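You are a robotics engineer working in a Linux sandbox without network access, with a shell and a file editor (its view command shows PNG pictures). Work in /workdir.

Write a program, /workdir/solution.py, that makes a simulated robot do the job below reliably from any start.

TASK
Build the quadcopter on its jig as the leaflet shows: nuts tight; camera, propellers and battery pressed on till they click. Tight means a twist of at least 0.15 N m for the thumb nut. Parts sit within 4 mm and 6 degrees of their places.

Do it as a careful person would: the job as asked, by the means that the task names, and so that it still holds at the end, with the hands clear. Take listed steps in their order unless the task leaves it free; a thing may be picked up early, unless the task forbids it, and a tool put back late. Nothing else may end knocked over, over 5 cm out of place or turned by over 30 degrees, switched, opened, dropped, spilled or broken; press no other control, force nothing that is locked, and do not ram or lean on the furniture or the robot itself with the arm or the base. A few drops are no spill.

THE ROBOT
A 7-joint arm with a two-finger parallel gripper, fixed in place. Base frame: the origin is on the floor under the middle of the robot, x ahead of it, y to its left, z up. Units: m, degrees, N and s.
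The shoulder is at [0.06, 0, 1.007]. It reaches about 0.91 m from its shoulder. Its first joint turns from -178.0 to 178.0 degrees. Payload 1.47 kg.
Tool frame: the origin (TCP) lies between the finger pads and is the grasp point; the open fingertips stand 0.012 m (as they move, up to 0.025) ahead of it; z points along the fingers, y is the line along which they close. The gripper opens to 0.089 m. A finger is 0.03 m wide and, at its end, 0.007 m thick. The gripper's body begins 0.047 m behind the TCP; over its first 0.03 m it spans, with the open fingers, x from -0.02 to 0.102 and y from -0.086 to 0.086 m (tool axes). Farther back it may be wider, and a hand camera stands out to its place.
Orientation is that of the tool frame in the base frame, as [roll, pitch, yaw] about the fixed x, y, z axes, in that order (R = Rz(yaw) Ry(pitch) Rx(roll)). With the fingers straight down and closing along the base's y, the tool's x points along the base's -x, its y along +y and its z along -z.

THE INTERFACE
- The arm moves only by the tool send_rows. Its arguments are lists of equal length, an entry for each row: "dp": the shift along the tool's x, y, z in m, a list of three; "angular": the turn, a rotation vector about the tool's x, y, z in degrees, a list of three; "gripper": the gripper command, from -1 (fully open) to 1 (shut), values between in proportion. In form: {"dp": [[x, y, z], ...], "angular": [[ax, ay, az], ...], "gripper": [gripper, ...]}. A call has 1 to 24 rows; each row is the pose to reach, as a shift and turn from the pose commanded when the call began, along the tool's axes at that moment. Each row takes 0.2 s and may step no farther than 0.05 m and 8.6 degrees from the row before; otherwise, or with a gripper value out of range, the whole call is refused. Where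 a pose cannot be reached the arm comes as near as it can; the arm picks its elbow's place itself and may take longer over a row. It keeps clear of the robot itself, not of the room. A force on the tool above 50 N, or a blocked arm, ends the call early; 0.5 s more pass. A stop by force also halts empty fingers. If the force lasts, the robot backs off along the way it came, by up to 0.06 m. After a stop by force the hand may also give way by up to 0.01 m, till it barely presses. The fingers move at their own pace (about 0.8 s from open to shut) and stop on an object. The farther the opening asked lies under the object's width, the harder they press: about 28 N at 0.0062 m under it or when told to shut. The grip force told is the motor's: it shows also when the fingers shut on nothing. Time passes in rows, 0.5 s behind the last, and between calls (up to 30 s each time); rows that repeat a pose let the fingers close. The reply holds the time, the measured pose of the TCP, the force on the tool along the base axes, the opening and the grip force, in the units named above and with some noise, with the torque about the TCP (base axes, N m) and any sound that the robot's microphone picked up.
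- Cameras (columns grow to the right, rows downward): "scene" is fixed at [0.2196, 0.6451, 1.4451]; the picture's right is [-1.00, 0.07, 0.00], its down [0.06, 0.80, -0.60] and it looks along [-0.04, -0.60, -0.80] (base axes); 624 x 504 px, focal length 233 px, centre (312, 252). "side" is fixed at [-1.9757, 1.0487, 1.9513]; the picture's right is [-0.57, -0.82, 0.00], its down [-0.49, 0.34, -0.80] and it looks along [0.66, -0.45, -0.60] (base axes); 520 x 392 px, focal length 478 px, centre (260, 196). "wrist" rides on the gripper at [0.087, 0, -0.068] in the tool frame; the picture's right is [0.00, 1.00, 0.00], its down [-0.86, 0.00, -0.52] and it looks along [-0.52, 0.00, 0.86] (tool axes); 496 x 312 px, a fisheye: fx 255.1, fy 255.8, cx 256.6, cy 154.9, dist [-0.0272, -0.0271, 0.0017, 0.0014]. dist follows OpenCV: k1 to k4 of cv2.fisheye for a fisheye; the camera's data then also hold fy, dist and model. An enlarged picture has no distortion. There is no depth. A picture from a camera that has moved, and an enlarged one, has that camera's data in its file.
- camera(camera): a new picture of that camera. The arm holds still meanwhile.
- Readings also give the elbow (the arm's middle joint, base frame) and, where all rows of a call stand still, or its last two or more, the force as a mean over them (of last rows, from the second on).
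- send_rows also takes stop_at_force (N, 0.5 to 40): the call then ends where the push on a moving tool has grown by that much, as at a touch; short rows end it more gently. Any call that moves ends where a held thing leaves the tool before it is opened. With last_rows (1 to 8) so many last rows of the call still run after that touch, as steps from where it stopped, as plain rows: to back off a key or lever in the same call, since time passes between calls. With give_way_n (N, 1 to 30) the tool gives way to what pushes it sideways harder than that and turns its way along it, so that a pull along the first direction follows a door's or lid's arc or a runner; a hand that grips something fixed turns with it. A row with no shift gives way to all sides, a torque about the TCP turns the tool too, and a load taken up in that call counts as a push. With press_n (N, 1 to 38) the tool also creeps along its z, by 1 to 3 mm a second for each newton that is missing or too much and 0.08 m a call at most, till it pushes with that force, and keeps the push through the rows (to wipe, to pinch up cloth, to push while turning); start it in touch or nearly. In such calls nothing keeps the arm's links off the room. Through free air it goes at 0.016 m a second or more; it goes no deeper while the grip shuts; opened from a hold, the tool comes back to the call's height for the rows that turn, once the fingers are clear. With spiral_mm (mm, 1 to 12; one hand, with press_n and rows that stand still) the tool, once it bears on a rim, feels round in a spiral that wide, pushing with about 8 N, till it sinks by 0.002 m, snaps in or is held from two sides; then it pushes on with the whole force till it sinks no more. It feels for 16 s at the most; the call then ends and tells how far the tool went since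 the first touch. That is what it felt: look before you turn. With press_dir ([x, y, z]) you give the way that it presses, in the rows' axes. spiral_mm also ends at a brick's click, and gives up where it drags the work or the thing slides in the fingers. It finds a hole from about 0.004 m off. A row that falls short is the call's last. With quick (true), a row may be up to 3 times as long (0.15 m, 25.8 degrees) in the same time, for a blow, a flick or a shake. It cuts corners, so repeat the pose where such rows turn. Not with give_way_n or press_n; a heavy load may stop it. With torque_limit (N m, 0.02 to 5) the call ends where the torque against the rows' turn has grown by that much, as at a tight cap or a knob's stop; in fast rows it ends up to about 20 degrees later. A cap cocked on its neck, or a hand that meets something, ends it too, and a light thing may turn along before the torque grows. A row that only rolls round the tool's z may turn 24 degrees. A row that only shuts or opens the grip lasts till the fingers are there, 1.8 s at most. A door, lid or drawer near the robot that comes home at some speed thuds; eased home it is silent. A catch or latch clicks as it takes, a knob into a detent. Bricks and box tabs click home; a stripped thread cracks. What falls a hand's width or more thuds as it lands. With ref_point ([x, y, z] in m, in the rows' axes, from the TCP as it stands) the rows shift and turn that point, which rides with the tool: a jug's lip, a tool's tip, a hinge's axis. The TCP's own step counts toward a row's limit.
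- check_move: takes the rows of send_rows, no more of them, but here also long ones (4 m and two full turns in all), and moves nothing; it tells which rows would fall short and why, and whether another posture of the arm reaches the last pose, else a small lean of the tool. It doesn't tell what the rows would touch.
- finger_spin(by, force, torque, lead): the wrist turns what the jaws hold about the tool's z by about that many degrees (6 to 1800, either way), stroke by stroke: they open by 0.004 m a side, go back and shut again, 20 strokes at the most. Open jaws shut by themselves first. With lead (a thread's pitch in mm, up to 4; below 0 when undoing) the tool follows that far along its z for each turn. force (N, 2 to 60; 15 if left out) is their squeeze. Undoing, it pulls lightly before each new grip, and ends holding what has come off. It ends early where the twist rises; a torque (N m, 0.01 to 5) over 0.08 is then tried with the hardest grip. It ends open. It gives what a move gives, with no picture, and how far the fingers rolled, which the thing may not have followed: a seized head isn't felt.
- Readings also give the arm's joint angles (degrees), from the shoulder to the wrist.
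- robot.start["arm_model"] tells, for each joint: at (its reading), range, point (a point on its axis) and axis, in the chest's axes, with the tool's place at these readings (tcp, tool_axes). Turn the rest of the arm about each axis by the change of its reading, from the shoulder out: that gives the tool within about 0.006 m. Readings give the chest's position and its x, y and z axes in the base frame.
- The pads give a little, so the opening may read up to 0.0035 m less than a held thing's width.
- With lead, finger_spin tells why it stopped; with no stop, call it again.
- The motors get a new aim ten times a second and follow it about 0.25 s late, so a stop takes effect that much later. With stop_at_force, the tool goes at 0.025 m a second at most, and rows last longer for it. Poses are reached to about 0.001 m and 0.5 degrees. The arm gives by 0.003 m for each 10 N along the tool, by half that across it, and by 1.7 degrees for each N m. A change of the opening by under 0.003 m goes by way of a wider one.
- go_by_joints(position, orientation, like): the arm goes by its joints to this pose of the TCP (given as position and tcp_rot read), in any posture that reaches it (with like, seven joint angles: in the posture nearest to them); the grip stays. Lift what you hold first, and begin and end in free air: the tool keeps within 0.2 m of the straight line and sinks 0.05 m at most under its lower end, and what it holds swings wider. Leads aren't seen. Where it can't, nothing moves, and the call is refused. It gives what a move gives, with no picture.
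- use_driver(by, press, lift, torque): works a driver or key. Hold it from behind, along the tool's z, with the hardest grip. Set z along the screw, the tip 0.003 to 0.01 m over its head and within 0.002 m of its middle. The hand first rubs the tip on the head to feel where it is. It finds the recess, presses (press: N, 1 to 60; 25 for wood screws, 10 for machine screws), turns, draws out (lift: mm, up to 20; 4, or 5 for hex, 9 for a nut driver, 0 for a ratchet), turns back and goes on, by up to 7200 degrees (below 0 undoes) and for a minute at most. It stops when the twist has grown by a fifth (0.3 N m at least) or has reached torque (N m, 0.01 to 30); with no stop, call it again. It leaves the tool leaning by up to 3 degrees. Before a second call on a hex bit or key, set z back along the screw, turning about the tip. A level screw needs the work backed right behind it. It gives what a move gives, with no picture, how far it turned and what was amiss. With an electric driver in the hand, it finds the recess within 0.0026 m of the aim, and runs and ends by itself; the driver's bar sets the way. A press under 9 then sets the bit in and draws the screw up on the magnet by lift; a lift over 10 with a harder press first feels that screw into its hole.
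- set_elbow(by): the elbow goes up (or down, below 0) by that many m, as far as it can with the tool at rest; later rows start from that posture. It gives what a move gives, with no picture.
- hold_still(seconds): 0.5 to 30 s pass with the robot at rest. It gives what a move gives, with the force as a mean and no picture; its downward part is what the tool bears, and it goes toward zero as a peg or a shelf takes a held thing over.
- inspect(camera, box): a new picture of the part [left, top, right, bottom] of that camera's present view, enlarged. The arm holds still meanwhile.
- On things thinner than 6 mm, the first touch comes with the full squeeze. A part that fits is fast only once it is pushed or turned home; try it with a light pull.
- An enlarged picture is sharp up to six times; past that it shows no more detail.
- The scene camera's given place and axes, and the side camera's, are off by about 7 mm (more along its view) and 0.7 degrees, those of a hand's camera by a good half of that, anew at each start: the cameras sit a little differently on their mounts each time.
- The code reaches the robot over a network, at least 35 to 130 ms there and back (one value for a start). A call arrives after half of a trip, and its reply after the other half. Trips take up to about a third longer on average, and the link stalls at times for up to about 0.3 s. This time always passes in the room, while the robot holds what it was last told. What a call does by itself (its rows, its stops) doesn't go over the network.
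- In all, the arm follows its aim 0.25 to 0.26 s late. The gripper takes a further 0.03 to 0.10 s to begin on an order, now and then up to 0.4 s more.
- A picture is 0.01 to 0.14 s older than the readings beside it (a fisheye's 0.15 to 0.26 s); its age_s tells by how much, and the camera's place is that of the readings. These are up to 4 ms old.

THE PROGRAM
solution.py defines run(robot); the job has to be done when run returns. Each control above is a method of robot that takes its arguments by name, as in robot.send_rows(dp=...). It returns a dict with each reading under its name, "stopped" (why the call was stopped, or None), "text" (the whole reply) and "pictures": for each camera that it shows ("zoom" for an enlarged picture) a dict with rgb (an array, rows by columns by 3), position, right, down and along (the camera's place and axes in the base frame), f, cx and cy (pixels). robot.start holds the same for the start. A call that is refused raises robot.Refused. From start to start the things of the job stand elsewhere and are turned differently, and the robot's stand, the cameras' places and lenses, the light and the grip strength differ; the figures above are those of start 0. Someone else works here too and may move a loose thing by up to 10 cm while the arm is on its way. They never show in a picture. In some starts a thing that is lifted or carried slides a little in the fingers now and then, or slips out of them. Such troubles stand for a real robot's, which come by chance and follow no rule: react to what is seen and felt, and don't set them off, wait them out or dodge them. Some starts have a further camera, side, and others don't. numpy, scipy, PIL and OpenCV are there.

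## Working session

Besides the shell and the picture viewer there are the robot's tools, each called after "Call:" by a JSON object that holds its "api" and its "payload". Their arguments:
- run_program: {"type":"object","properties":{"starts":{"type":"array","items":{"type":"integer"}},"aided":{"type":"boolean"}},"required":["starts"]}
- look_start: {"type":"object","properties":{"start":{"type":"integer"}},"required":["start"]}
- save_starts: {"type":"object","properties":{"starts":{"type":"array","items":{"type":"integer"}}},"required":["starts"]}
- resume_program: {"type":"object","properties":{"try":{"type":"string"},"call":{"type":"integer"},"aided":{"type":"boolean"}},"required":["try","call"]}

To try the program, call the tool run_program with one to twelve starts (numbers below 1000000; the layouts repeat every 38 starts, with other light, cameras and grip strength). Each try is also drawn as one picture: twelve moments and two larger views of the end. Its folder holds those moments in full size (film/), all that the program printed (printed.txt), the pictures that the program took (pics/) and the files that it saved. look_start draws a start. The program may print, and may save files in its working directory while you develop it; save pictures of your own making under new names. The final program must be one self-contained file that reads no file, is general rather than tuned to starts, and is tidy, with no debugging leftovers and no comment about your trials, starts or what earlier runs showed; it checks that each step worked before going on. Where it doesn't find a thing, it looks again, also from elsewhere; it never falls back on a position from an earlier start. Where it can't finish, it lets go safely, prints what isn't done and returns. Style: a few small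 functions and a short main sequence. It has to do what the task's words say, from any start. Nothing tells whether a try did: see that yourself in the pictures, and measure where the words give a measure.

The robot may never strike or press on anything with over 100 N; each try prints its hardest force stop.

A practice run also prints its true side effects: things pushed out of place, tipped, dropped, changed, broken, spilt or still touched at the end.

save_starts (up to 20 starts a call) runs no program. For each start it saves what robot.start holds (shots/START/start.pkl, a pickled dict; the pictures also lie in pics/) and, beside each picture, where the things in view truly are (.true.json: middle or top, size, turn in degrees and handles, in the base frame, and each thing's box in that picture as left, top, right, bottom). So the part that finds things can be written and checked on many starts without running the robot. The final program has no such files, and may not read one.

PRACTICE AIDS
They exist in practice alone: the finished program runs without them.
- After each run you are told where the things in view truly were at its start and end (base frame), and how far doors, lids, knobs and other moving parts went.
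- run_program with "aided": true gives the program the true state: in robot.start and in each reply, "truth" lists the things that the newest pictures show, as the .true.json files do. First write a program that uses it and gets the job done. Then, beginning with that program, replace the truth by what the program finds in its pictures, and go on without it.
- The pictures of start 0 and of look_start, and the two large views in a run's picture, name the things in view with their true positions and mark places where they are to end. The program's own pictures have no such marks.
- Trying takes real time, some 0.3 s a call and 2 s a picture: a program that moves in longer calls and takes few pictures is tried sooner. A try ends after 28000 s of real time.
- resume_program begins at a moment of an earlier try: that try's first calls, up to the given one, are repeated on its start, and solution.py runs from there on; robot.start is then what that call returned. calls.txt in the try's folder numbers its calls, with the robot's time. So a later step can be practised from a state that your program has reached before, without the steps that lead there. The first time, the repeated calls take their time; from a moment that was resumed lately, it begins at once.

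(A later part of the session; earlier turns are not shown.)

```bash
cd /workdir && tmp/lg 015_start0 230 | grep -v 'found\|lost' | head -150
```

```text
  27   44.9 calibrated [-2.09 -0.95 -4.04] [ 0.   0.  -0.3] [463.13 328.83 747.9 ] [   0.    -0.  -134.8]
  59   90.7 ==== CLEAR ['sleeve fit0.95 at[85. 61. 12.] t1 TRUE d[ 0.1 -0.4  0.5] t0', 'thumb nut fit0.88 at[ 35. -51.   6.] t5 TRUE d[ 0.9 -0.4 -0.3] t0'] missing []
  59   90.7 ==== STEP 0 bottom plate real 118 cpu 23 mem 325
  63  114.4 find sleeve fit1.00 at[84. 61. 12.] t0 TRUE d[-0.3 -0.7 -0. ] t0 [28, 29]
  63  114.4 pick sleeve w12 m1.14 drop0.0 pitch0 roll0 tip[ 0.   0.  12.3] to [140.  76.  -8.]
  66  124.4 confirm True 30 [ 0.4  -0.14 -0.21] [-0.3 -1.  -1.5]
  69  129.3    left 1.3
  74  139.0 held 31 0.74  | 0.64 d[0.  0.  0.1] r[-0.5 -0.1  0. ] | 0.74 d[-2.2  0.1  2.7] r[-0.7  1.5  0.1] TRUE d[ 3.  -0.4  2.8] t1
  75  141.7    left 0.4
  82  151.7 find thumb nut fit1.00 at[ 34. -50.   7.] t2 TRUE d[-0.3 -0.2 -0.9] t0 [32, 33]
  82  151.7 pick thumb nut w24 m1.07 drop0.0 pitch0 roll0 tip[0.  0.  5.1] to [  20. -152.   -3.]
  85  160.1 confirm True 34 [ 0.08  0.01 -0.08] [ 0.2 -0.6  0.9]
  88  165.0    left 0.6
  92  171.7 held 35 0.75  | 0.50 d[0.1 0.  0.2] r[-0.1  0.  -0. ] | 0.75 d[-1.1  0.   1.9] r[-0.   3.9  0. ] TRUE d[0.8 0.9 1.2] t2
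  93  174.4    left 2.3
 100  184.1 find bottom plate fit0.95 at[-54. 168.  32.] t0 TRUE d[ 0.3  0.1 -0.4] t0 [36, 37]
 100  184.1 pick bottom plate w58 m1.34 drop0.0 pitch0 roll0 tip[11.  0. -4.] to [ 0.  0. 10.]
 102  190.2 confirm True 38 [-0.02  0.14  0.06] [ 0.   0.1 -0. ]
 105  195.1    left -0.6
 109  200.0 held 39 0.72  | 0.72 d[-0.1  0.1  0.1] r[-0.1 -0.2 -0.3] | 0.71 d[-0.1  0.1  0.2] r[-0.1 -0.2 -0.3] TRUE d[-0.2 -0.2  0.3] t0
 114  205.4    left 2.1
 114  205.4 inserted [-0.48  0.14  0.64] [ 0.2  0.  -0.1]
 121  214.0 check 0.83 [-0.31  0.09  0.23] [-0.1 -0.1 -0.1] 41
 121  214.0 BUILT bottom plate [-0.28  0.12  0.05] [-0.  -0.  -0.1] TRUE d[ 0.3 -0.1  0.1] t0
 121  214.0 ==== STEP 1 yellow motor arm real 266 cpu 30 mem 365
 125  220.6 find yellow motor arm fit0.90 at[ 168. -383.   16.] t14 TRUE d[-0.3 -0.   0.6] t14 [42, 43]
 125  220.6 pick yellow motor arm w14 m0.97 drop0.0 pitch6 roll0 tip[-33.2   0.    1.2] to [-67. -76.  13.]
 127  227.1 confirm True 44 [ 0.01 -0.1   0.08] [ 0.5 -0.1 -0. ]
 130  231.9    left -0.7
 134  237.5 held 45 0.71  | 0.71 d[-0.2 -0.   0.1] r[-0.4  0.4 -0.3] | 0.71 d[-0.3  0.   0.2] r[-0.4  0.4 -0.3] TRUE d[0.4 0.8 0.2] t1
 139  242.4    left 6.7
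 140  250.0 inserted [-0.82  2.16  0.56] [-0.9 -0.3  1. ]
 147  259.7 check 0.73 [-0.35  2.28 -0.56] [0.5 0.1 1.3] 47
 147  259.7 BUILT yellow motor arm [-0.29  0.21  0.01] [-0.   0.  -0.3] TRUE d[-1.5  0.1  0.5] t0
 147  259.7 ==== STEP 2 red motor arm real 322 cpu 32 mem 365
 151  265.4 find red motor arm fit0.91 at[-159. -344.   10.] t4 TRUE d[ 0.5  0.2 -0. ] t3 [48, 49]
 151  265.4 pick red motor arm w14 m0.83 drop0.0 pitch20 roll0 tip[-33.6   0.    1.4] to [-66.  76.  13.]
 153  270.3 confirm True 50 [-0.03 -0.04  0.06] [-1.1  0.1 -0. ]
 156  275.2    left 0.7
 161  286.3 held 51 0.68  | 0.49 d[0.2 0.  0.4] r[ 0.1 -0.1 -0.2] | 0.68 d[ 0.1 -0.   2.1] r[ 0.3 -1.4 -0.4] TRUE d[0.7 0.3 0.2] t2
 166  291.7    left 2.4
 166  291.7 inserted [0.05 0.36 0.79] [0.2 0.1 0.2]
 173  301.6 check 0.76 [0.19 0.62 1.02] [-0.8  0.1  0.2] 53
 173  301.6 BUILT red motor arm [0.21 0.81 0.04] [-0.  -0.   0.4] TRUE d[ 0.  -0.3  0.5] t0
 173  301.6 ==== STEP 3 red motor arm real 373 cpu 34 mem 365
 177  308.3 find red motor arm fit0.86 at[167. -89.   8.] t6 TRUE d[-0.3 -0.5 -0.2] t7 [54, 55]
 177  308.3 pick red motor arm w14 m1.16 drop0.0 pitch0 roll0 tip[-33.    0.    0.6] to [ 66. -76.  13.]
 179  313.9 confirm True 56 [-0.02  0.13  0.04] [0.4 0.  0. ]
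 182  318.7    left 0.2
 186  325.2 held 57 0.71  | 0.71 d[-0.1 -0.   0.1] r[ 0.1 -0.5 -0. ] | 0.66 d[-2.7  0.1  1.3] r[-0.  -0.1 -0.1] TRUE d[-0.2  0.3  0. ] t0
 191  330.7    left 2.8
 192  347.8 inserted [-0.2  -4.39  1.13] [ 0.6 -0.6 -3.4]
 199  357.3 !! the red motor arm is not in its seat
 199  357.3 check 0.75 [-0.16 -3.51  0.49] [ 0.4  0.  -2.2] 59
 199  357.3 BUILT red motor arm [-0.1  -0.68  0.01] [ 0.   0.  -0.2] TRUE d[-0.2  1.4  0.5] t0
 199  357.3 ==== STEP 4 yellow motor arm real 447 cpu 36 mem 365
 203  363.9 find yellow motor arm fit0.86 at[-131. -220.    8.] t10 TRUE d[-0.  -0.3  0.8] t10 [60, 61]
 203  363.9 pick yellow motor arm w14 m1.01 drop0.0 pitch0 roll0 tip[-33.    0.    1.7] to [66. 76. 13.]
 205  369.6 confirm True 62 [-0.05  0.01  0.48] [-0.2 -0.3  0. ]
 208  374.4    left -0.1
 213  384.7 held 63 0.75  | 0.75 d[ 0.   0.  -0.2] r[ 0.  -0.4 -0.3] | 0.76 d[ 0.3  0.  -0.5] r[ 0.2 -0.3 -0.3] TRUE d[-0.1  0.1  0.6] t0
 218  389.5    left 6.4
 219  406.9 inserted [0.29 0.43 0.4 ] [ 0.4 -0.3 -0.2]
 226  417.2 check 0.74 [0.08 0.35 1.05] [-0.1 -0.4 -0.3] 65
 226  417.2 BUILT yellow motor arm [-0.12  0.4   0.01] [ 0.  -0.  -0.3] TRUE d[-0.5 -0.8  0.5] t0
 226  417.2 ==== STEP 5 clamp plate real 525 cpu 38 mem 365
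 230  422.7 find clamp plate fit1.00 at[-54. 254.  18.] t0 TRUE d[ 0.4 -0.1  0.1] t0 [66, 67]
 230  422.7 pick clamp plate w44 m1.18 drop4.0 pitch0 roll0 tip[ 0.  0. -4.] to [-0.  0. 19.]
 233  430.1 confirm True 68 [-0.    0.06  0.01] [-0.2 -0.1 -0.1]
 236  435.1    left 0.9
 240  440.7 held 69 0.71  | 0.71 d[ 0.1  0.  -0. ] r[-0.2 -0.3 -0.3] | 0.71 d[ 0.1  0.  -0.1] r[-0.3 -0.3 -0.4] TRUE d[ 0.2 -0.5  0.4] t0
 245  446.7    left 24.6
 246  452.8 inserted [0.01 0.32 4.13] [ 0.4 -1.7  0.7]
 253  461.4 check 0.89 [0.12 0.38 1.17] [-0.3  0.2  0.4] 71
 253  461.4 BUILT clamp plate [0.29 0.17 0.13] [ 0.  -0.   0.4] TRUE d[-0.3  0.4  0.5] t0
 253  461.4 ==== STEP 6 speed controller real 582 cpu 40 mem 365
 257  467.5 find speed controller fit0.99 at[ 66. 166.   9.] t1 TRUE d[-0.5 -0.  -0.8] t0 [72, 73]
 257  467.5 pick speed controller w41 m1.29 drop1.0 pitch0 roll0 tip[ 0.  0. -1.] to [ 0.  0. 22.]
 259  474.5 confirm True 74 [-0.09 -0.25 -0.47] [-0.6 -0.   0. ]
 262  479.4    left 0.0
 266  484.5 held 75 0.84  | 0.84 d[0.4 0.  0.2] r[-0.1 -0.9 -0.2] | 0.84 d[0.6 0.  0.1] r[-0.2 -0.9 -0.3] TRUE d[-0.3  0.   0.3] t0
 271  491.5    left 0.4
 271  491.5 inserted [-0.16  0.75  1.36] [ 0.  -0.1 -0.2]
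 278  500.6 check 0.93 [-0.21  0.56 -0.6 ] [ 0.2 -0.  -0.3] 77
 278  500.6 BUILT speed controller [-0.24  0.33 -0.11] [ 0.   0.  -0.3] TRUE d[ 0.7 -0.2  0.4] t0
 278  500.6 ==== STEP 7 flight controller real 627 cpu 44 mem 365
 282  507.6 find flight controller fit1.00 at[ 73. 238.   7.] t0 TRUE d[0.5 0.6 0.7] t0 [78, 79]
 282  507.6 pick flight controller w41 m1.30 drop0.9 pitch0 roll0 tip[ 0.  0. -1.] to [ 0.  0. 30.]
 284  512.1 confirm True 80 [ 0.01 -0.13  0.24] [-0.1 -0.1  0. ]
 287  517.0    left -0.4
 291  522.3 held 81 0.78  | 0.78 d[ 0.1  0.  -0.2] r[-0.2  0.1 -0.1] | 0.78 d[ 0.7  0.  -0.8] r[-0.4  0.5 -0.2] TRUE d[ 0.  -0.2  0.6] t1
 296  528.0    left 0.1
 296  528.0 inserted [-0.54 -0.23  0.97] [ 0.2  0.3 -0.1]
 303  536.7 check 0.86 [-0.84  0.04 -0.12] [-0.  -0.  -0.2] 83
 303  536.7 BUILT flight controller [-0.81  0.08 -0.02] [-0.  -0.  -0.2] TRUE d[ 0.  -0.1  0.4] t0
 303  536.7 ==== STEP 8 camera real 669 cpu 46 mem 365
 307  542.1 find camera fit0.98 at[-186.  271.    3.] t2  [84, 85]
 307  542.1 pick camera w19 m-0.09 drop0.4 pitch0 roll15 tip[-0.  -1.4  4.7] to [ 35. 163.  -2.]
 309  546.7 confirm True 86 [ 0.09  0.04 -0.14] [ 0.2 -0.3 -0. ]
 312  551.6    left 0.6
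 316  557.0 held 87 0.17  | 0.17 d[-0.1  0.  -0.1] r[ 0. -0. -0.] | 0.22 d[ 1.1  0.3 -2.7] r[ 1.5 -2.8 -0.5] 
 317  559.8    left 4.6
 324  568.2 find camera fit0.87 at[ 30. 159.   9.] t3  [88, 89]
 324  568.2 pick camera w19 m1.31 drop0.0 pitch0 roll0 tip[0.  0.  9.1] to [68.  0. 13.]
 326  571.0 confirm True 90 [ 0.36 -0.78 -0.58] [-3.5 -1.4 -0.8]
 329  575.8    left -0.6
 334  584.1 held 91 0.32  | 0.12 d[ 0. -0.  0.] r[ 0.  0. -0.] | 0.32 d[ 1.6 -0.1  1.4] r[-0.6  1.9  0.4] 
 339  589.8    left 4.0
 339  589.8 inserted [-0.61 -0.04  2.48] [-0. -0. -0.]
 342  595.2 !! the camera did not click
 349  605.0 check 0.70 [0.38 0.18 0.99] [0.8 0.1 0.8] 93
 349  605.0 BUILT camera [ 0.38 -0.07  0.02] [-0.  0.  1.] 
 349  605.0 ==== STEP 9 sleeve real 752 cpu 50 mem 365
 353  611.7 find sleeve fit1.00 at[138.  79.   3.] t1 TRUE d[0.2 0.2 1.2] t0 [94, 95]
 353  611.7 pick sleeve w12 m1.34 drop0.0 pitch0 roll0 tip[0.  0.  1.3] to [-44.   0.  22.]
 355  617.6 confirm True 96 [0.25 0.09 0.19] [ 0.2 -0.5 -3.3]
 358  622.4    left -0.1
 362  628.4 held 97 0.58  | 0.58 d[-0.1  0.1 -0.1] r[ 0.3 -0.6  0. ] | 0.66 d[-1.8  0.1  1.7] r[0.3 0.7 0. ] TRUE d[0.2 0.2 0.5] t0
 367  633.1    left 38.3
 368  638.6 inserted [ 0.76  0.98 -0.18] [ 0.3 -0.2  0.3]
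 375  647.9 check 0.74 [ 0.38 -0.65  0.61] [-0.2  0.1 -0.4] 99
 375  647.9 BUILT sleeve [ 0.31 -0.44  0.01] [-0.   0.   0.1] TRUE d[-0.   0.5  0.6] t0
 375  647.9 ==== STEP 10 sleeve real 819 cpu 51 mem 365
 379  653.6 find sleeve fit1.00 at[-33. 395.   3.] t1 TRUE d[-0.4 -0.1  1.1] t0 [100, 101]
 379  653.6 pick sleeve w12 m0.96 drop0.0 pitch12 roll0 tip[-0.  -0.3 10.8] to [44.  0. 22.]
 381  660.1 confirm True 102 [-0.02 -0.    0.14] [0.1 0.1 1.4]
 384  665.0    left 0.6
 389  674.1 held 103 0.73  | 0.65 d[-0.6 -0.2 -0.3] r[-0.3 -0.8  0. ] | 0.73 d[-2.3  0.   1.6] r[ 0.7  1.8 -0.1] TRUE d[ 3.1 -0.4  2. ] t1
 394  679.1    left 37.1
 395  687.0 inserted [-2.18  5.47 -1.79] [0.5 0.5 0. ]
 402  696.3 !! the sleeve is not in its seat
 402  696.3 check 0.13 [ 0.3  -0.16  0.8 ] [ 0.  -0.2  0.1] 105
 402  696.3 BUILT sleeve [-0.06 -0.13 -0.  ] [ 0. -0.  0.] TRUE d[ 8.7 -0.8  0.6] t0
 402  696.3 ==== STEP 11 top plate real 894 cpu 53 mem 365
 406  702.0 find top plate fit0.99 at[-54. 334.  12.] t1 TRUE d[-0.2  0.5 -0.8] t0 [106, 107]
 406  702.0 pick top plate w42 m1.19 drop0.0 pitch6 roll0 tip[-0.6  0.  -4. ] to [-0.  0. 46.]
 408  706.7 confirm True 108 [ 0.05 -0.05 -0.26] [ 0.1  0.2 -0. ]
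 411  711.6    left -0.4
 416  721.3 held 109 0.78  | 0.78 d[-0.1  0.   0.3] r[-0.3 -0.3 -0. ] | 0.79 d[-0.2  0.1  0.4] r[-0.3 -0.3 -0. ] TRUE d[ 0.6 -0.5  0.6] t1
 421  727.5    left 3.2
 422  744.7 inserted [ 0.28 -1.47  0.88] [0.7 0.4 0.7]
 429  754.4 check 0.93 [-0.27 -0.63  0.36] [-0.3 -0.   0. ] 111
 429  754.4 BUILT top plate [-0.24 -0.52  0.09] [-0.  -0.   0.1] TRUE d[ 0.4 -0.4 -0. ] t0
 429  754.4 ==== STEP 12 thumb nut real 1014 cpu 55 mem 365
 433  761.2 find thumb nut fit1.00 at[  19. -152.    5.] t4 TRUE d[ 0.  -0.3 -0.8] t0 [112, 113]
 433  761.2 pick thumb nut w24 m1.20 drop0.0 pitch0 roll0 tip[0.  0.  5.1] to [-44.   0.  49.]
 435  765.4 confirm True 114 [ 0.03 -0.08 -0.12] [ 0.  -0.2  0.5]
 438  770.3    left -0.7
 443  778.8 held 115 0.57  | 0.47 d[0.  0.3 0.1] r[0.2 0.9 0. ] | 0.57 d[-1.9  0.1  2.3] r[ 2.7  2.1 -0. ] TRUE d[ 0.8 -1.5  2.2] t4
 448  784.5    left 4.4
```

View /workdir/runs/015_start0/film.png

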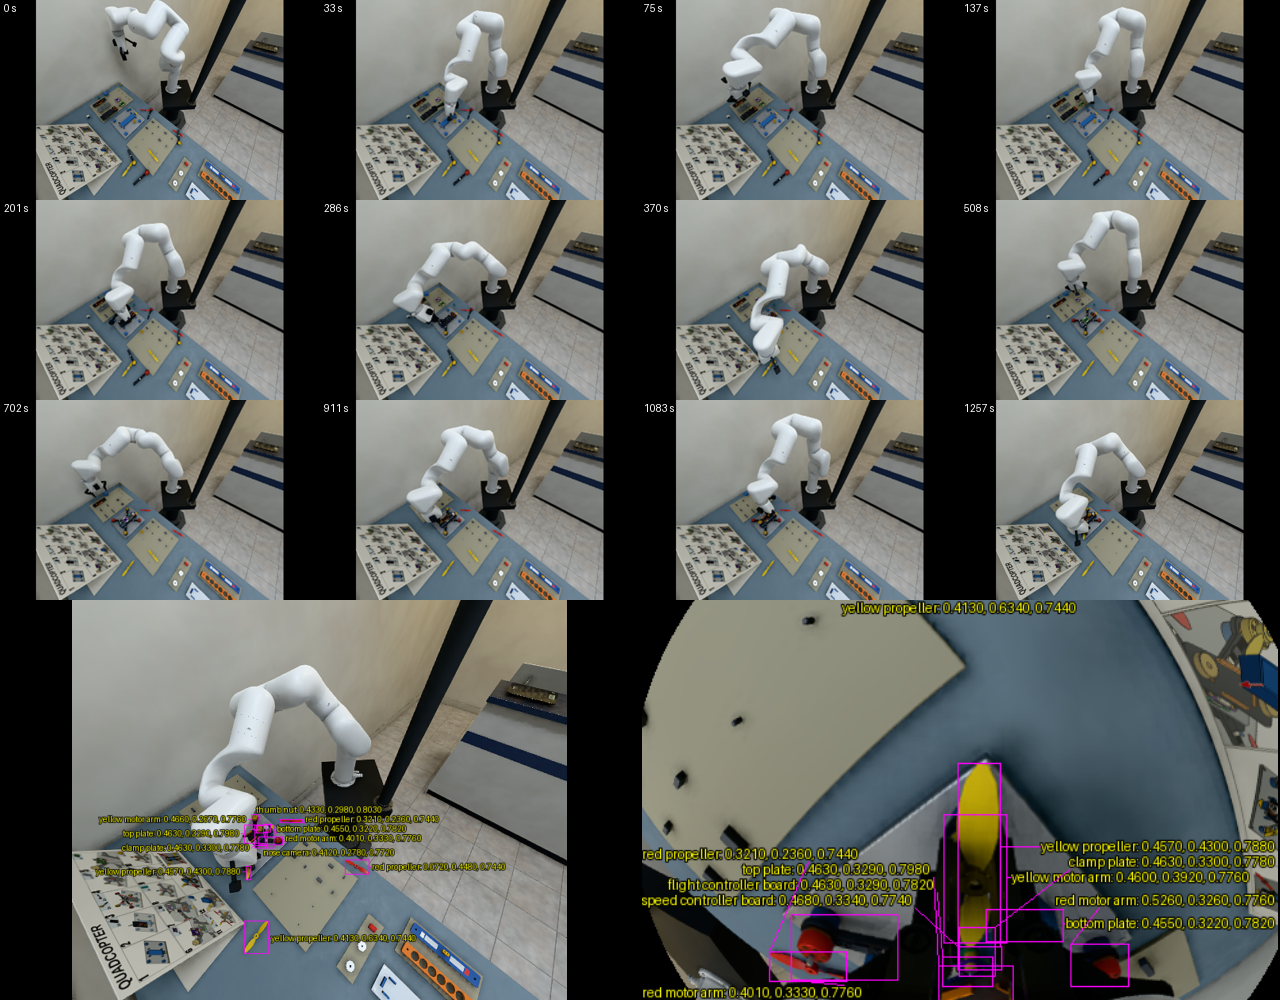

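```bash
cd /workdir && awk '$1>=334 && $1<=345 || $1>=362 && $1<=369 || $1>=389 && $1<=396 || $1>=443' runs/015_start0/out.txt | grep -v "send_rows [0-9]* {} " | cut -c1-560
```

```text
 334  584.1 held 91 0.32  | 0.12 d[ 0. -0.  0.] r[ 0.  0. -0.] | 0.32 d[ 1.6 -0.1  1.4] r[-0.6  1.9  0.4] 
 339  589.8   . send_rows 8 {'stop_at_force': 4.0} z798.1 F [0.6, 0.6, -0.4] M [-0.06, -0.04, -0.02] o19.0 g28 stopped in row 8: the force on the tool changed by as much as was asked; the commanded pose now lies on the row's line, as far along as the tool got heard: snap | stopped in row 8: the force on the tool changed by as much as was asked; the commanded pose now lies on the row's line, as far along as the tool got
 339  589.8    left 4.0
 339  589.8 inserted [-0.61 -0.04  2.48] [-0. -0. -0.]
 340  591.5   . send_rows 6 {'press_n': 15, 'press_dir': [0.03315517838852603, 0.010466026896277777, 0.999395415452278]} z797.9 F [-2.4, -1.3, 13.6] M [-0.19, 0.09, -0.02] o19.0 g28  
 341  593.3   . send_rows 6 {'press_n': 25, 'press_dir': [0.03141075907812835, 0.008722229479889078, 0.999468502218572]} z797.7 F [-7.8, -5.1, 25.9] M [-0.23, 0.21, -0.01] o19.0 g28  
 342  595.2   . send_rows 6 {'press_n': 35, 'press_dir': [0.03315517838852613, 0.008721737788273606, 0.999412159940021]} z796.3 F [-9.5, -6.3, 33.2] M [-0.16, 0.27, 0.02] o19.0 g28  
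 342  595.2 !! the camera did not click
 362  628.4 held 97 0.58  | 0.58 d[-0.1  0.1 -0.1] r[ 0.3 -0.6  0. ] | 0.66 d[-1.8  0.1  1.7] r[0.3 0.7 0. ] TRUE d[0.2 0.2 0.5] t0
 367  633.1   . send_rows 22 {'stop_at_force': 4.0} z832.3 F [0.1, -0.7, 0.0] M [-0.02, -0.01, 0.04] o11.0 g28 stopped in row 4: the force on the tool changed by as much as was asked; the commanded pose now lies on the row's line, as far along as the tool got stopped in row 4: the force on the tool changed by as much as was asked; the commanded pose now lies on the row's line, as far along as the tool got
 367  633.1    left 38.3
 368  638.6   . send_rows 2 {'press_n': 10, 'spiral_mm': 2.5, 'press_dir': [-0.012217000835247092, -0.005235573069661414, 0.9999116629308934]} z795.3 F [-0.7, 0.3, 2.6] M [0.0, 0.04, 0.02] o11.0 g28 stopped in row 2: it sank and bears again, or is held from two sides; the commanded pose is now the measured one the tool went since the first touch: [-0.0013, -0.0022, -0.037] | stopped in row 2: it sank and bears again, or is held from two sides; the commanded pose is now the measured one
 368  638.6 inserted [ 0.76  0.98 -0.18] [ 0.3 -0.2  0.3]
 389  674.1 held 103 0.73  | 0.65 d[-0.6 -0.2 -0.3] r[-0.3 -0.8  0. ] | 0.73 d[-2.3  0.   1.6] r[ 0.7  1.8 -0.1] TRUE d[ 3.1 -0.4  2. ] t1
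 394  679.1   . send_rows 22 {'stop_at_force': 4.0} z841.2 F [-0.8, 0.3, -0.1] M [0.04, -0.03, -0.01] o12.4 g28 stopped in row 5: the force on the tool changed by as much as was asked; the commanded pose now lies on the row's line, as far along as the tool got stopped in row 5: the force on the tool changed by as much as was asked; the commanded pose now lies on the row's line, as far along as the tool got
 394  679.1    left 37.1
 395  687.0   . send_rows 2 {'press_n': 10, 'spiral_mm': 2.5, 'press_dir': [0.24361501178602235, -0.015234087495932854, 0.9697523645811141]} z804.1 F [-0.2, -0.5, 0.1] M [0.01, 0.01, -0.01] o12.4 g28 stopped in row 2: it sank and bears again, or is held from two sides; the commanded pose is now the measured one the tool went since the first touch: [0.0036, -0.0003, -0.0369] | stopped in row 2: it sank and bears again, or is held from two sides; the commanded pose is now the measured one
 395  687.0 inserted [-2.18  5.47 -1.79] [0.5 0.5 0. ]
 443  778.8 held 115 0.57  | 0.47 d[0.  0.3 0.1] r[0.2 0.9 0. ] | 0.57 d[-1.9  0.1  2.3] r[ 2.7  2.1 -0. ] TRUE d[ 0.8 -1.5  2.2] t4
 448  784.5   . send_rows 9 {'stop_at_force': 4.0} z830.9 F [-0.6, 1.1, 0.2] M [-0.02, -0.04, -0.01] o23.9 g28 stopped in row 8: the force on the tool changed by as much as was asked; the commanded pose now lies on the row's line, as far along as the tool got stopped in row 8: the force on the tool changed by as much as was asked; the commanded pose now lies on the row's line, as far along as the tool got
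 448  784.5    left 4.4
 448  784.5 inserted [0.57 0.21 2.91] [ 0.  -0.3  0.1]
 449  853.4   . finger_sp 0 {'by': 1080, 'force': 20, 'torque': 0.22, 'lead': 0.8} z831.5 F [-0.1, 0.2, -0.7] M [0.01, 0.0, -0.06] o36.2 g0  fingers rolled: 1080.0 | strokes: 7
 450  910.9   . finger_sp 0 {'by': 1080, 'force': 20, 'torque': 0.22, 'lead': 0.8} z835.0 F [-0.4, 0.5, 0.7] M [0.0, 0.02, -0.01] o0.1 g23 the grip shut on nothing fingers rolled: 721.0 | strokes: 5 | stopped: the grip shut on nothing
 451  913.0   . finger_sp 0 {'by': 1080, 'force': 20, 'torque': 0.22, 'lead': 0.8} z835.0 F [-0.1, 0.3, -0.3] M [-0.03, -0.02, -0.02] o0.1 g23 the jaws are shut, and hold nothing fingers rolled: 0.0 | strokes: 0 | stopped: the jaws are shut, and hold nothing
 458  923.0 check 0.69 [ 0.28 -0.06  0.46] [ 0.8 -0.7  0.2] 117
 458  923.0 BUILT thumb nut [ 0.17 -0.22  0.05] [ 0.  -0.   0.1] TRUE d[ 0.3 -0.3  1. ] t0
 458  923.0 ==== STEP 13 thumb nut real 1358 cpu 56 mem 365
 462  930.9 find thumb nut fit1.00 at[209. 391.  -2.] t3  [118, 119]
 462  930.9 pick thumb nut w24 m0.70 drop0.0 pitch12 roll0 tip[-0.7 -0.2  5.2] to [116. 304.  -2.]
 465  941.9 confirm True 120 [ 0.13 -0.07 -0.04] [-0.3 -0.6 -0.3]
 466  943.2   . send_rows 3 {'stop_at_force': 5} z792.4 F [-0.2, -0.4, -0.4] M [-0.01, -0.01, -0.02] o31.3 g0  
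 467  944.4   . send_rows 3 {'stop_at_force': 5} z783.1 F [0.1, -0.2, -0.9] M [0.0, -0.01, 0.01] o31.3 g0  
 468  946.7   . send_rows 9 {'stop_at_force': 4.0} z768.8 F [0.0, 0.9, 0.0] M [0.0, 0.02, 0.03] o31.3 g0  
 468  946.7    left -0.7
 471  951.4 !! the thumb nut slipped out of the fingers
 497  986.8    + found thumb nut fit1.00 at[122. 270.   4.] t9 
 501  994.7 find thumb nut fit1.00 at[123. 271.   0.] t3  [134, 135]
 501  994.7 pick thumb nut w24 m1.20 drop0.0 pitch0 roll0 tip[0.  0.  5.2] to [44.  0. 49.]
 504 1003.5 confirm True 136 [ 0.13 -0.12 -0.14] [-0.6 -0.5  1.9]
 505 1004.8   . send_rows 3 {'stop_at_force': 5} z794.1 F [-0.2, -0.3, 0.1] M [0.04, 0.0, 0.04] o32.3 g0  
 506 1006.0   . send_rows 3 {'stop_at_force': 5} z785.4 F [-1.0, -0.2, 0.5] M [-0.03, 0.03, -0.02] o32.3 g0  
 507 1008.3   . send_rows 9 {'stop_at_force': 4.0} z771.9 F [0.7, 0.6, 0.6] M [-0.02, -0.03, -0.02] o32.3 g0  
 507 1008.3    left 0.2
 511 1015.9 held 137 0.54  | 0.54 d[-0.1 -0.3  0.1] r[ 0.3  0.2 -0. ] | 0.58 d[-1.9 -0.1  1.8] r[ 0.7 -1.2  0. ] 
 516 1021.6   . send_rows 9 {'stop_at_force': 4.0} z825.4 F [-1.0, 0.5, 1.0] M [0.0, 0.01, -0.01] o24.2 g28  
 516 1021.6    left -0.2
 516 1021.6 inserted [-0.16 -0.59 -1.7 ] [-0.1  0.2 -0.3]
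 517 1082.9   . finger_sp 0 {'by': 1080, 'force': 20, 'torque': 0.22, 'lead': 0.8} z825.5 F [-0.4, 0.4, 0.4] M [-0.03, 0.03, 0.0] o36.7 g0  fingers rolled: 1020.0 | strokes: 7
 518 1142.1   . finger_sp 0 {'by': 1080, 'force': 20, 'torque': 0.22, 'lead': 0.8} z825.6 F [0.0, -0.6, 0.2] M [-0.03, 0.0, 0.0] o35.9 g0  fingers rolled: 900.0 | strokes: 6
 519 1210.8   . finger_sp 0 {'by': 1080, 'force': 20, 'torque': 0.22, 'lead': 0.8} z826.8 F [-0.3, -0.3, -0.1] M [0.01, 0.01, -0.02] o35.9 g0  fingers rolled: 1080.0 | strokes: 7
 526 1219.7 !! the thumb nut is not in its seat
 526 1219.7 check 0.49 [-0.57 -0.83 -3.45] [0.5 0.1 0. ] 139
 526 1219.7 BUILT thumb nut [-0.1   0.06 -0.  ] [ 0.   0.  -0.1] 
 526 1219.7 ==== STEP 14 yellow propeller real 2256 cpu 62 mem 365
 530 1227.4 find yellow propeller fit1.00 at[ -36. -320.    3.] t0 TRUE d[-0.3 -0.1 -0.5] t0 [140, 141]
 530 1227.4 pick yellow propeller w14 m1.24 drop0.0 pitch0 roll0 tip[0. 0. 0.] to [-66. -76.  33.]
 532 1231.8 confirm True 142 [-0.   -0.09  0.12] [-0.4 -0.1 -0. ]
 533 1233.2   . send_rows 3 {'stop_at_force': 5} z794.1 F [0.4, -0.1, 0.7] M [-0.03, -0.02, 0.01] o21.7 g0  
 534 1234.3   . send_rows 3 {'stop_at_force': 5} z785.6 F [0.1, 0.6, -0.3] M [-0.02, 0.0, 0.0] o21.7 g0  
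 535 1236.7   . send_rows 9 {'stop_at_force': 4.0} z771.1 F [-1.2, -0.3, 1.0] M [0.01, -0.01, -0.01] o21.7 g0  
 535 1236.7    left -0.2
 540 1245.4 held 143 0.78  | 0.78 d[-0.8  0.  -1. ] r[ 0.2 -0.6  0.9] | 0.79 d[-0.7 -0.  -1.2] r[ 0.2 -0.6  1. ] TRUE d[-0.5  1.   0.4] t0
 545 1251.3   . send_rows 9 {'stop_at_force': 4.0} z807.7 F [-0.7, 0.2, 0.9] M [-0.01, -0.02, 0.01] o12.6 g28 stopped in row 8: the force on the tool changed by as much as was asked; the commanded pose now lies on the row's line, as far along as the tool got stopped in row 8: the force on the tool changed by as much as was asked; the commanded pose now lies on the row's line, as far along as the tool got
 545 1251.3    left 5.0
 545 1251.3 inserted [0.16 0.19 3.46] [-0.1  0.   0.1]
 546 1253.1   . send_rows 6 {'press_n': 15, 'press_dir': [-0.010471784116246233, -0.0052356767402003965, 0.9999314623645437]} z807.3 F [-2.4, -3.7, 14.7] M [-0.16, 0.17, 0.02] o12.6 g28  
 547 1254.8   . send_rows 6 {'press_n': 25, 'press_dir': [-0.010471784116245993, -0.006980877511029848, 0.999920801407091]} z807.6 F [-5.9, -9.4, 26.1] M [-0.29, 0.37, 0.0] o12.6 g28  
 548 1256.6   . send_rows 6 {'press_n': 35, 'press_dir': [-0.010471784116246233, -0.0052356767402003965, 0.9999314623645437]} z807.5 F [-8.6, -13.7, 33.9] M [-0.38, 0.46, -0.01] o12.6 g28  
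 548 1256.6 !! the yellow propeller did not click
 548 1256.6 Traceback (most recent call last):
  File "solution.py", line 1792, in run
    try: resumed(restore(robot)) if STATE else _run(robot)
                                               ~~~~^^^^^^^
  File "solution.py", line 1695, in run
    job.do(step)
    ~~~~~~^^^^^^
  File "solution.py", line 1732, in g
    b=before(s,*a,**k) if before else None; r=f(s,*a,**k)
                                              ~^^^^^^^^^^
  File "solution.py", line 1683, in do
    self.fit(step)
    ~~~~~~~~^^^^^^
  File "solution.py", line 1666, in fit
    self.hands.click()
    ~~~~~~~~~~~~~~~~^^
  File "solution.py", line 1581, in click
    print(f"the {self.thing.kind.name} did not click")
    ~~~~~^^^^^^^^^^^^^^^^^^^^^^^^^^^^^^^^^^^^^^^^^^^^^
  File "solution.py", line 1706, in print
    if D.n>D.limit: raise KeyboardInterrupt
                    ^^^^^^^^^^^^^^^^^^^^^^^
KeyboardInterrupt
 548 1256.6 END real 2334 cpu 63
```

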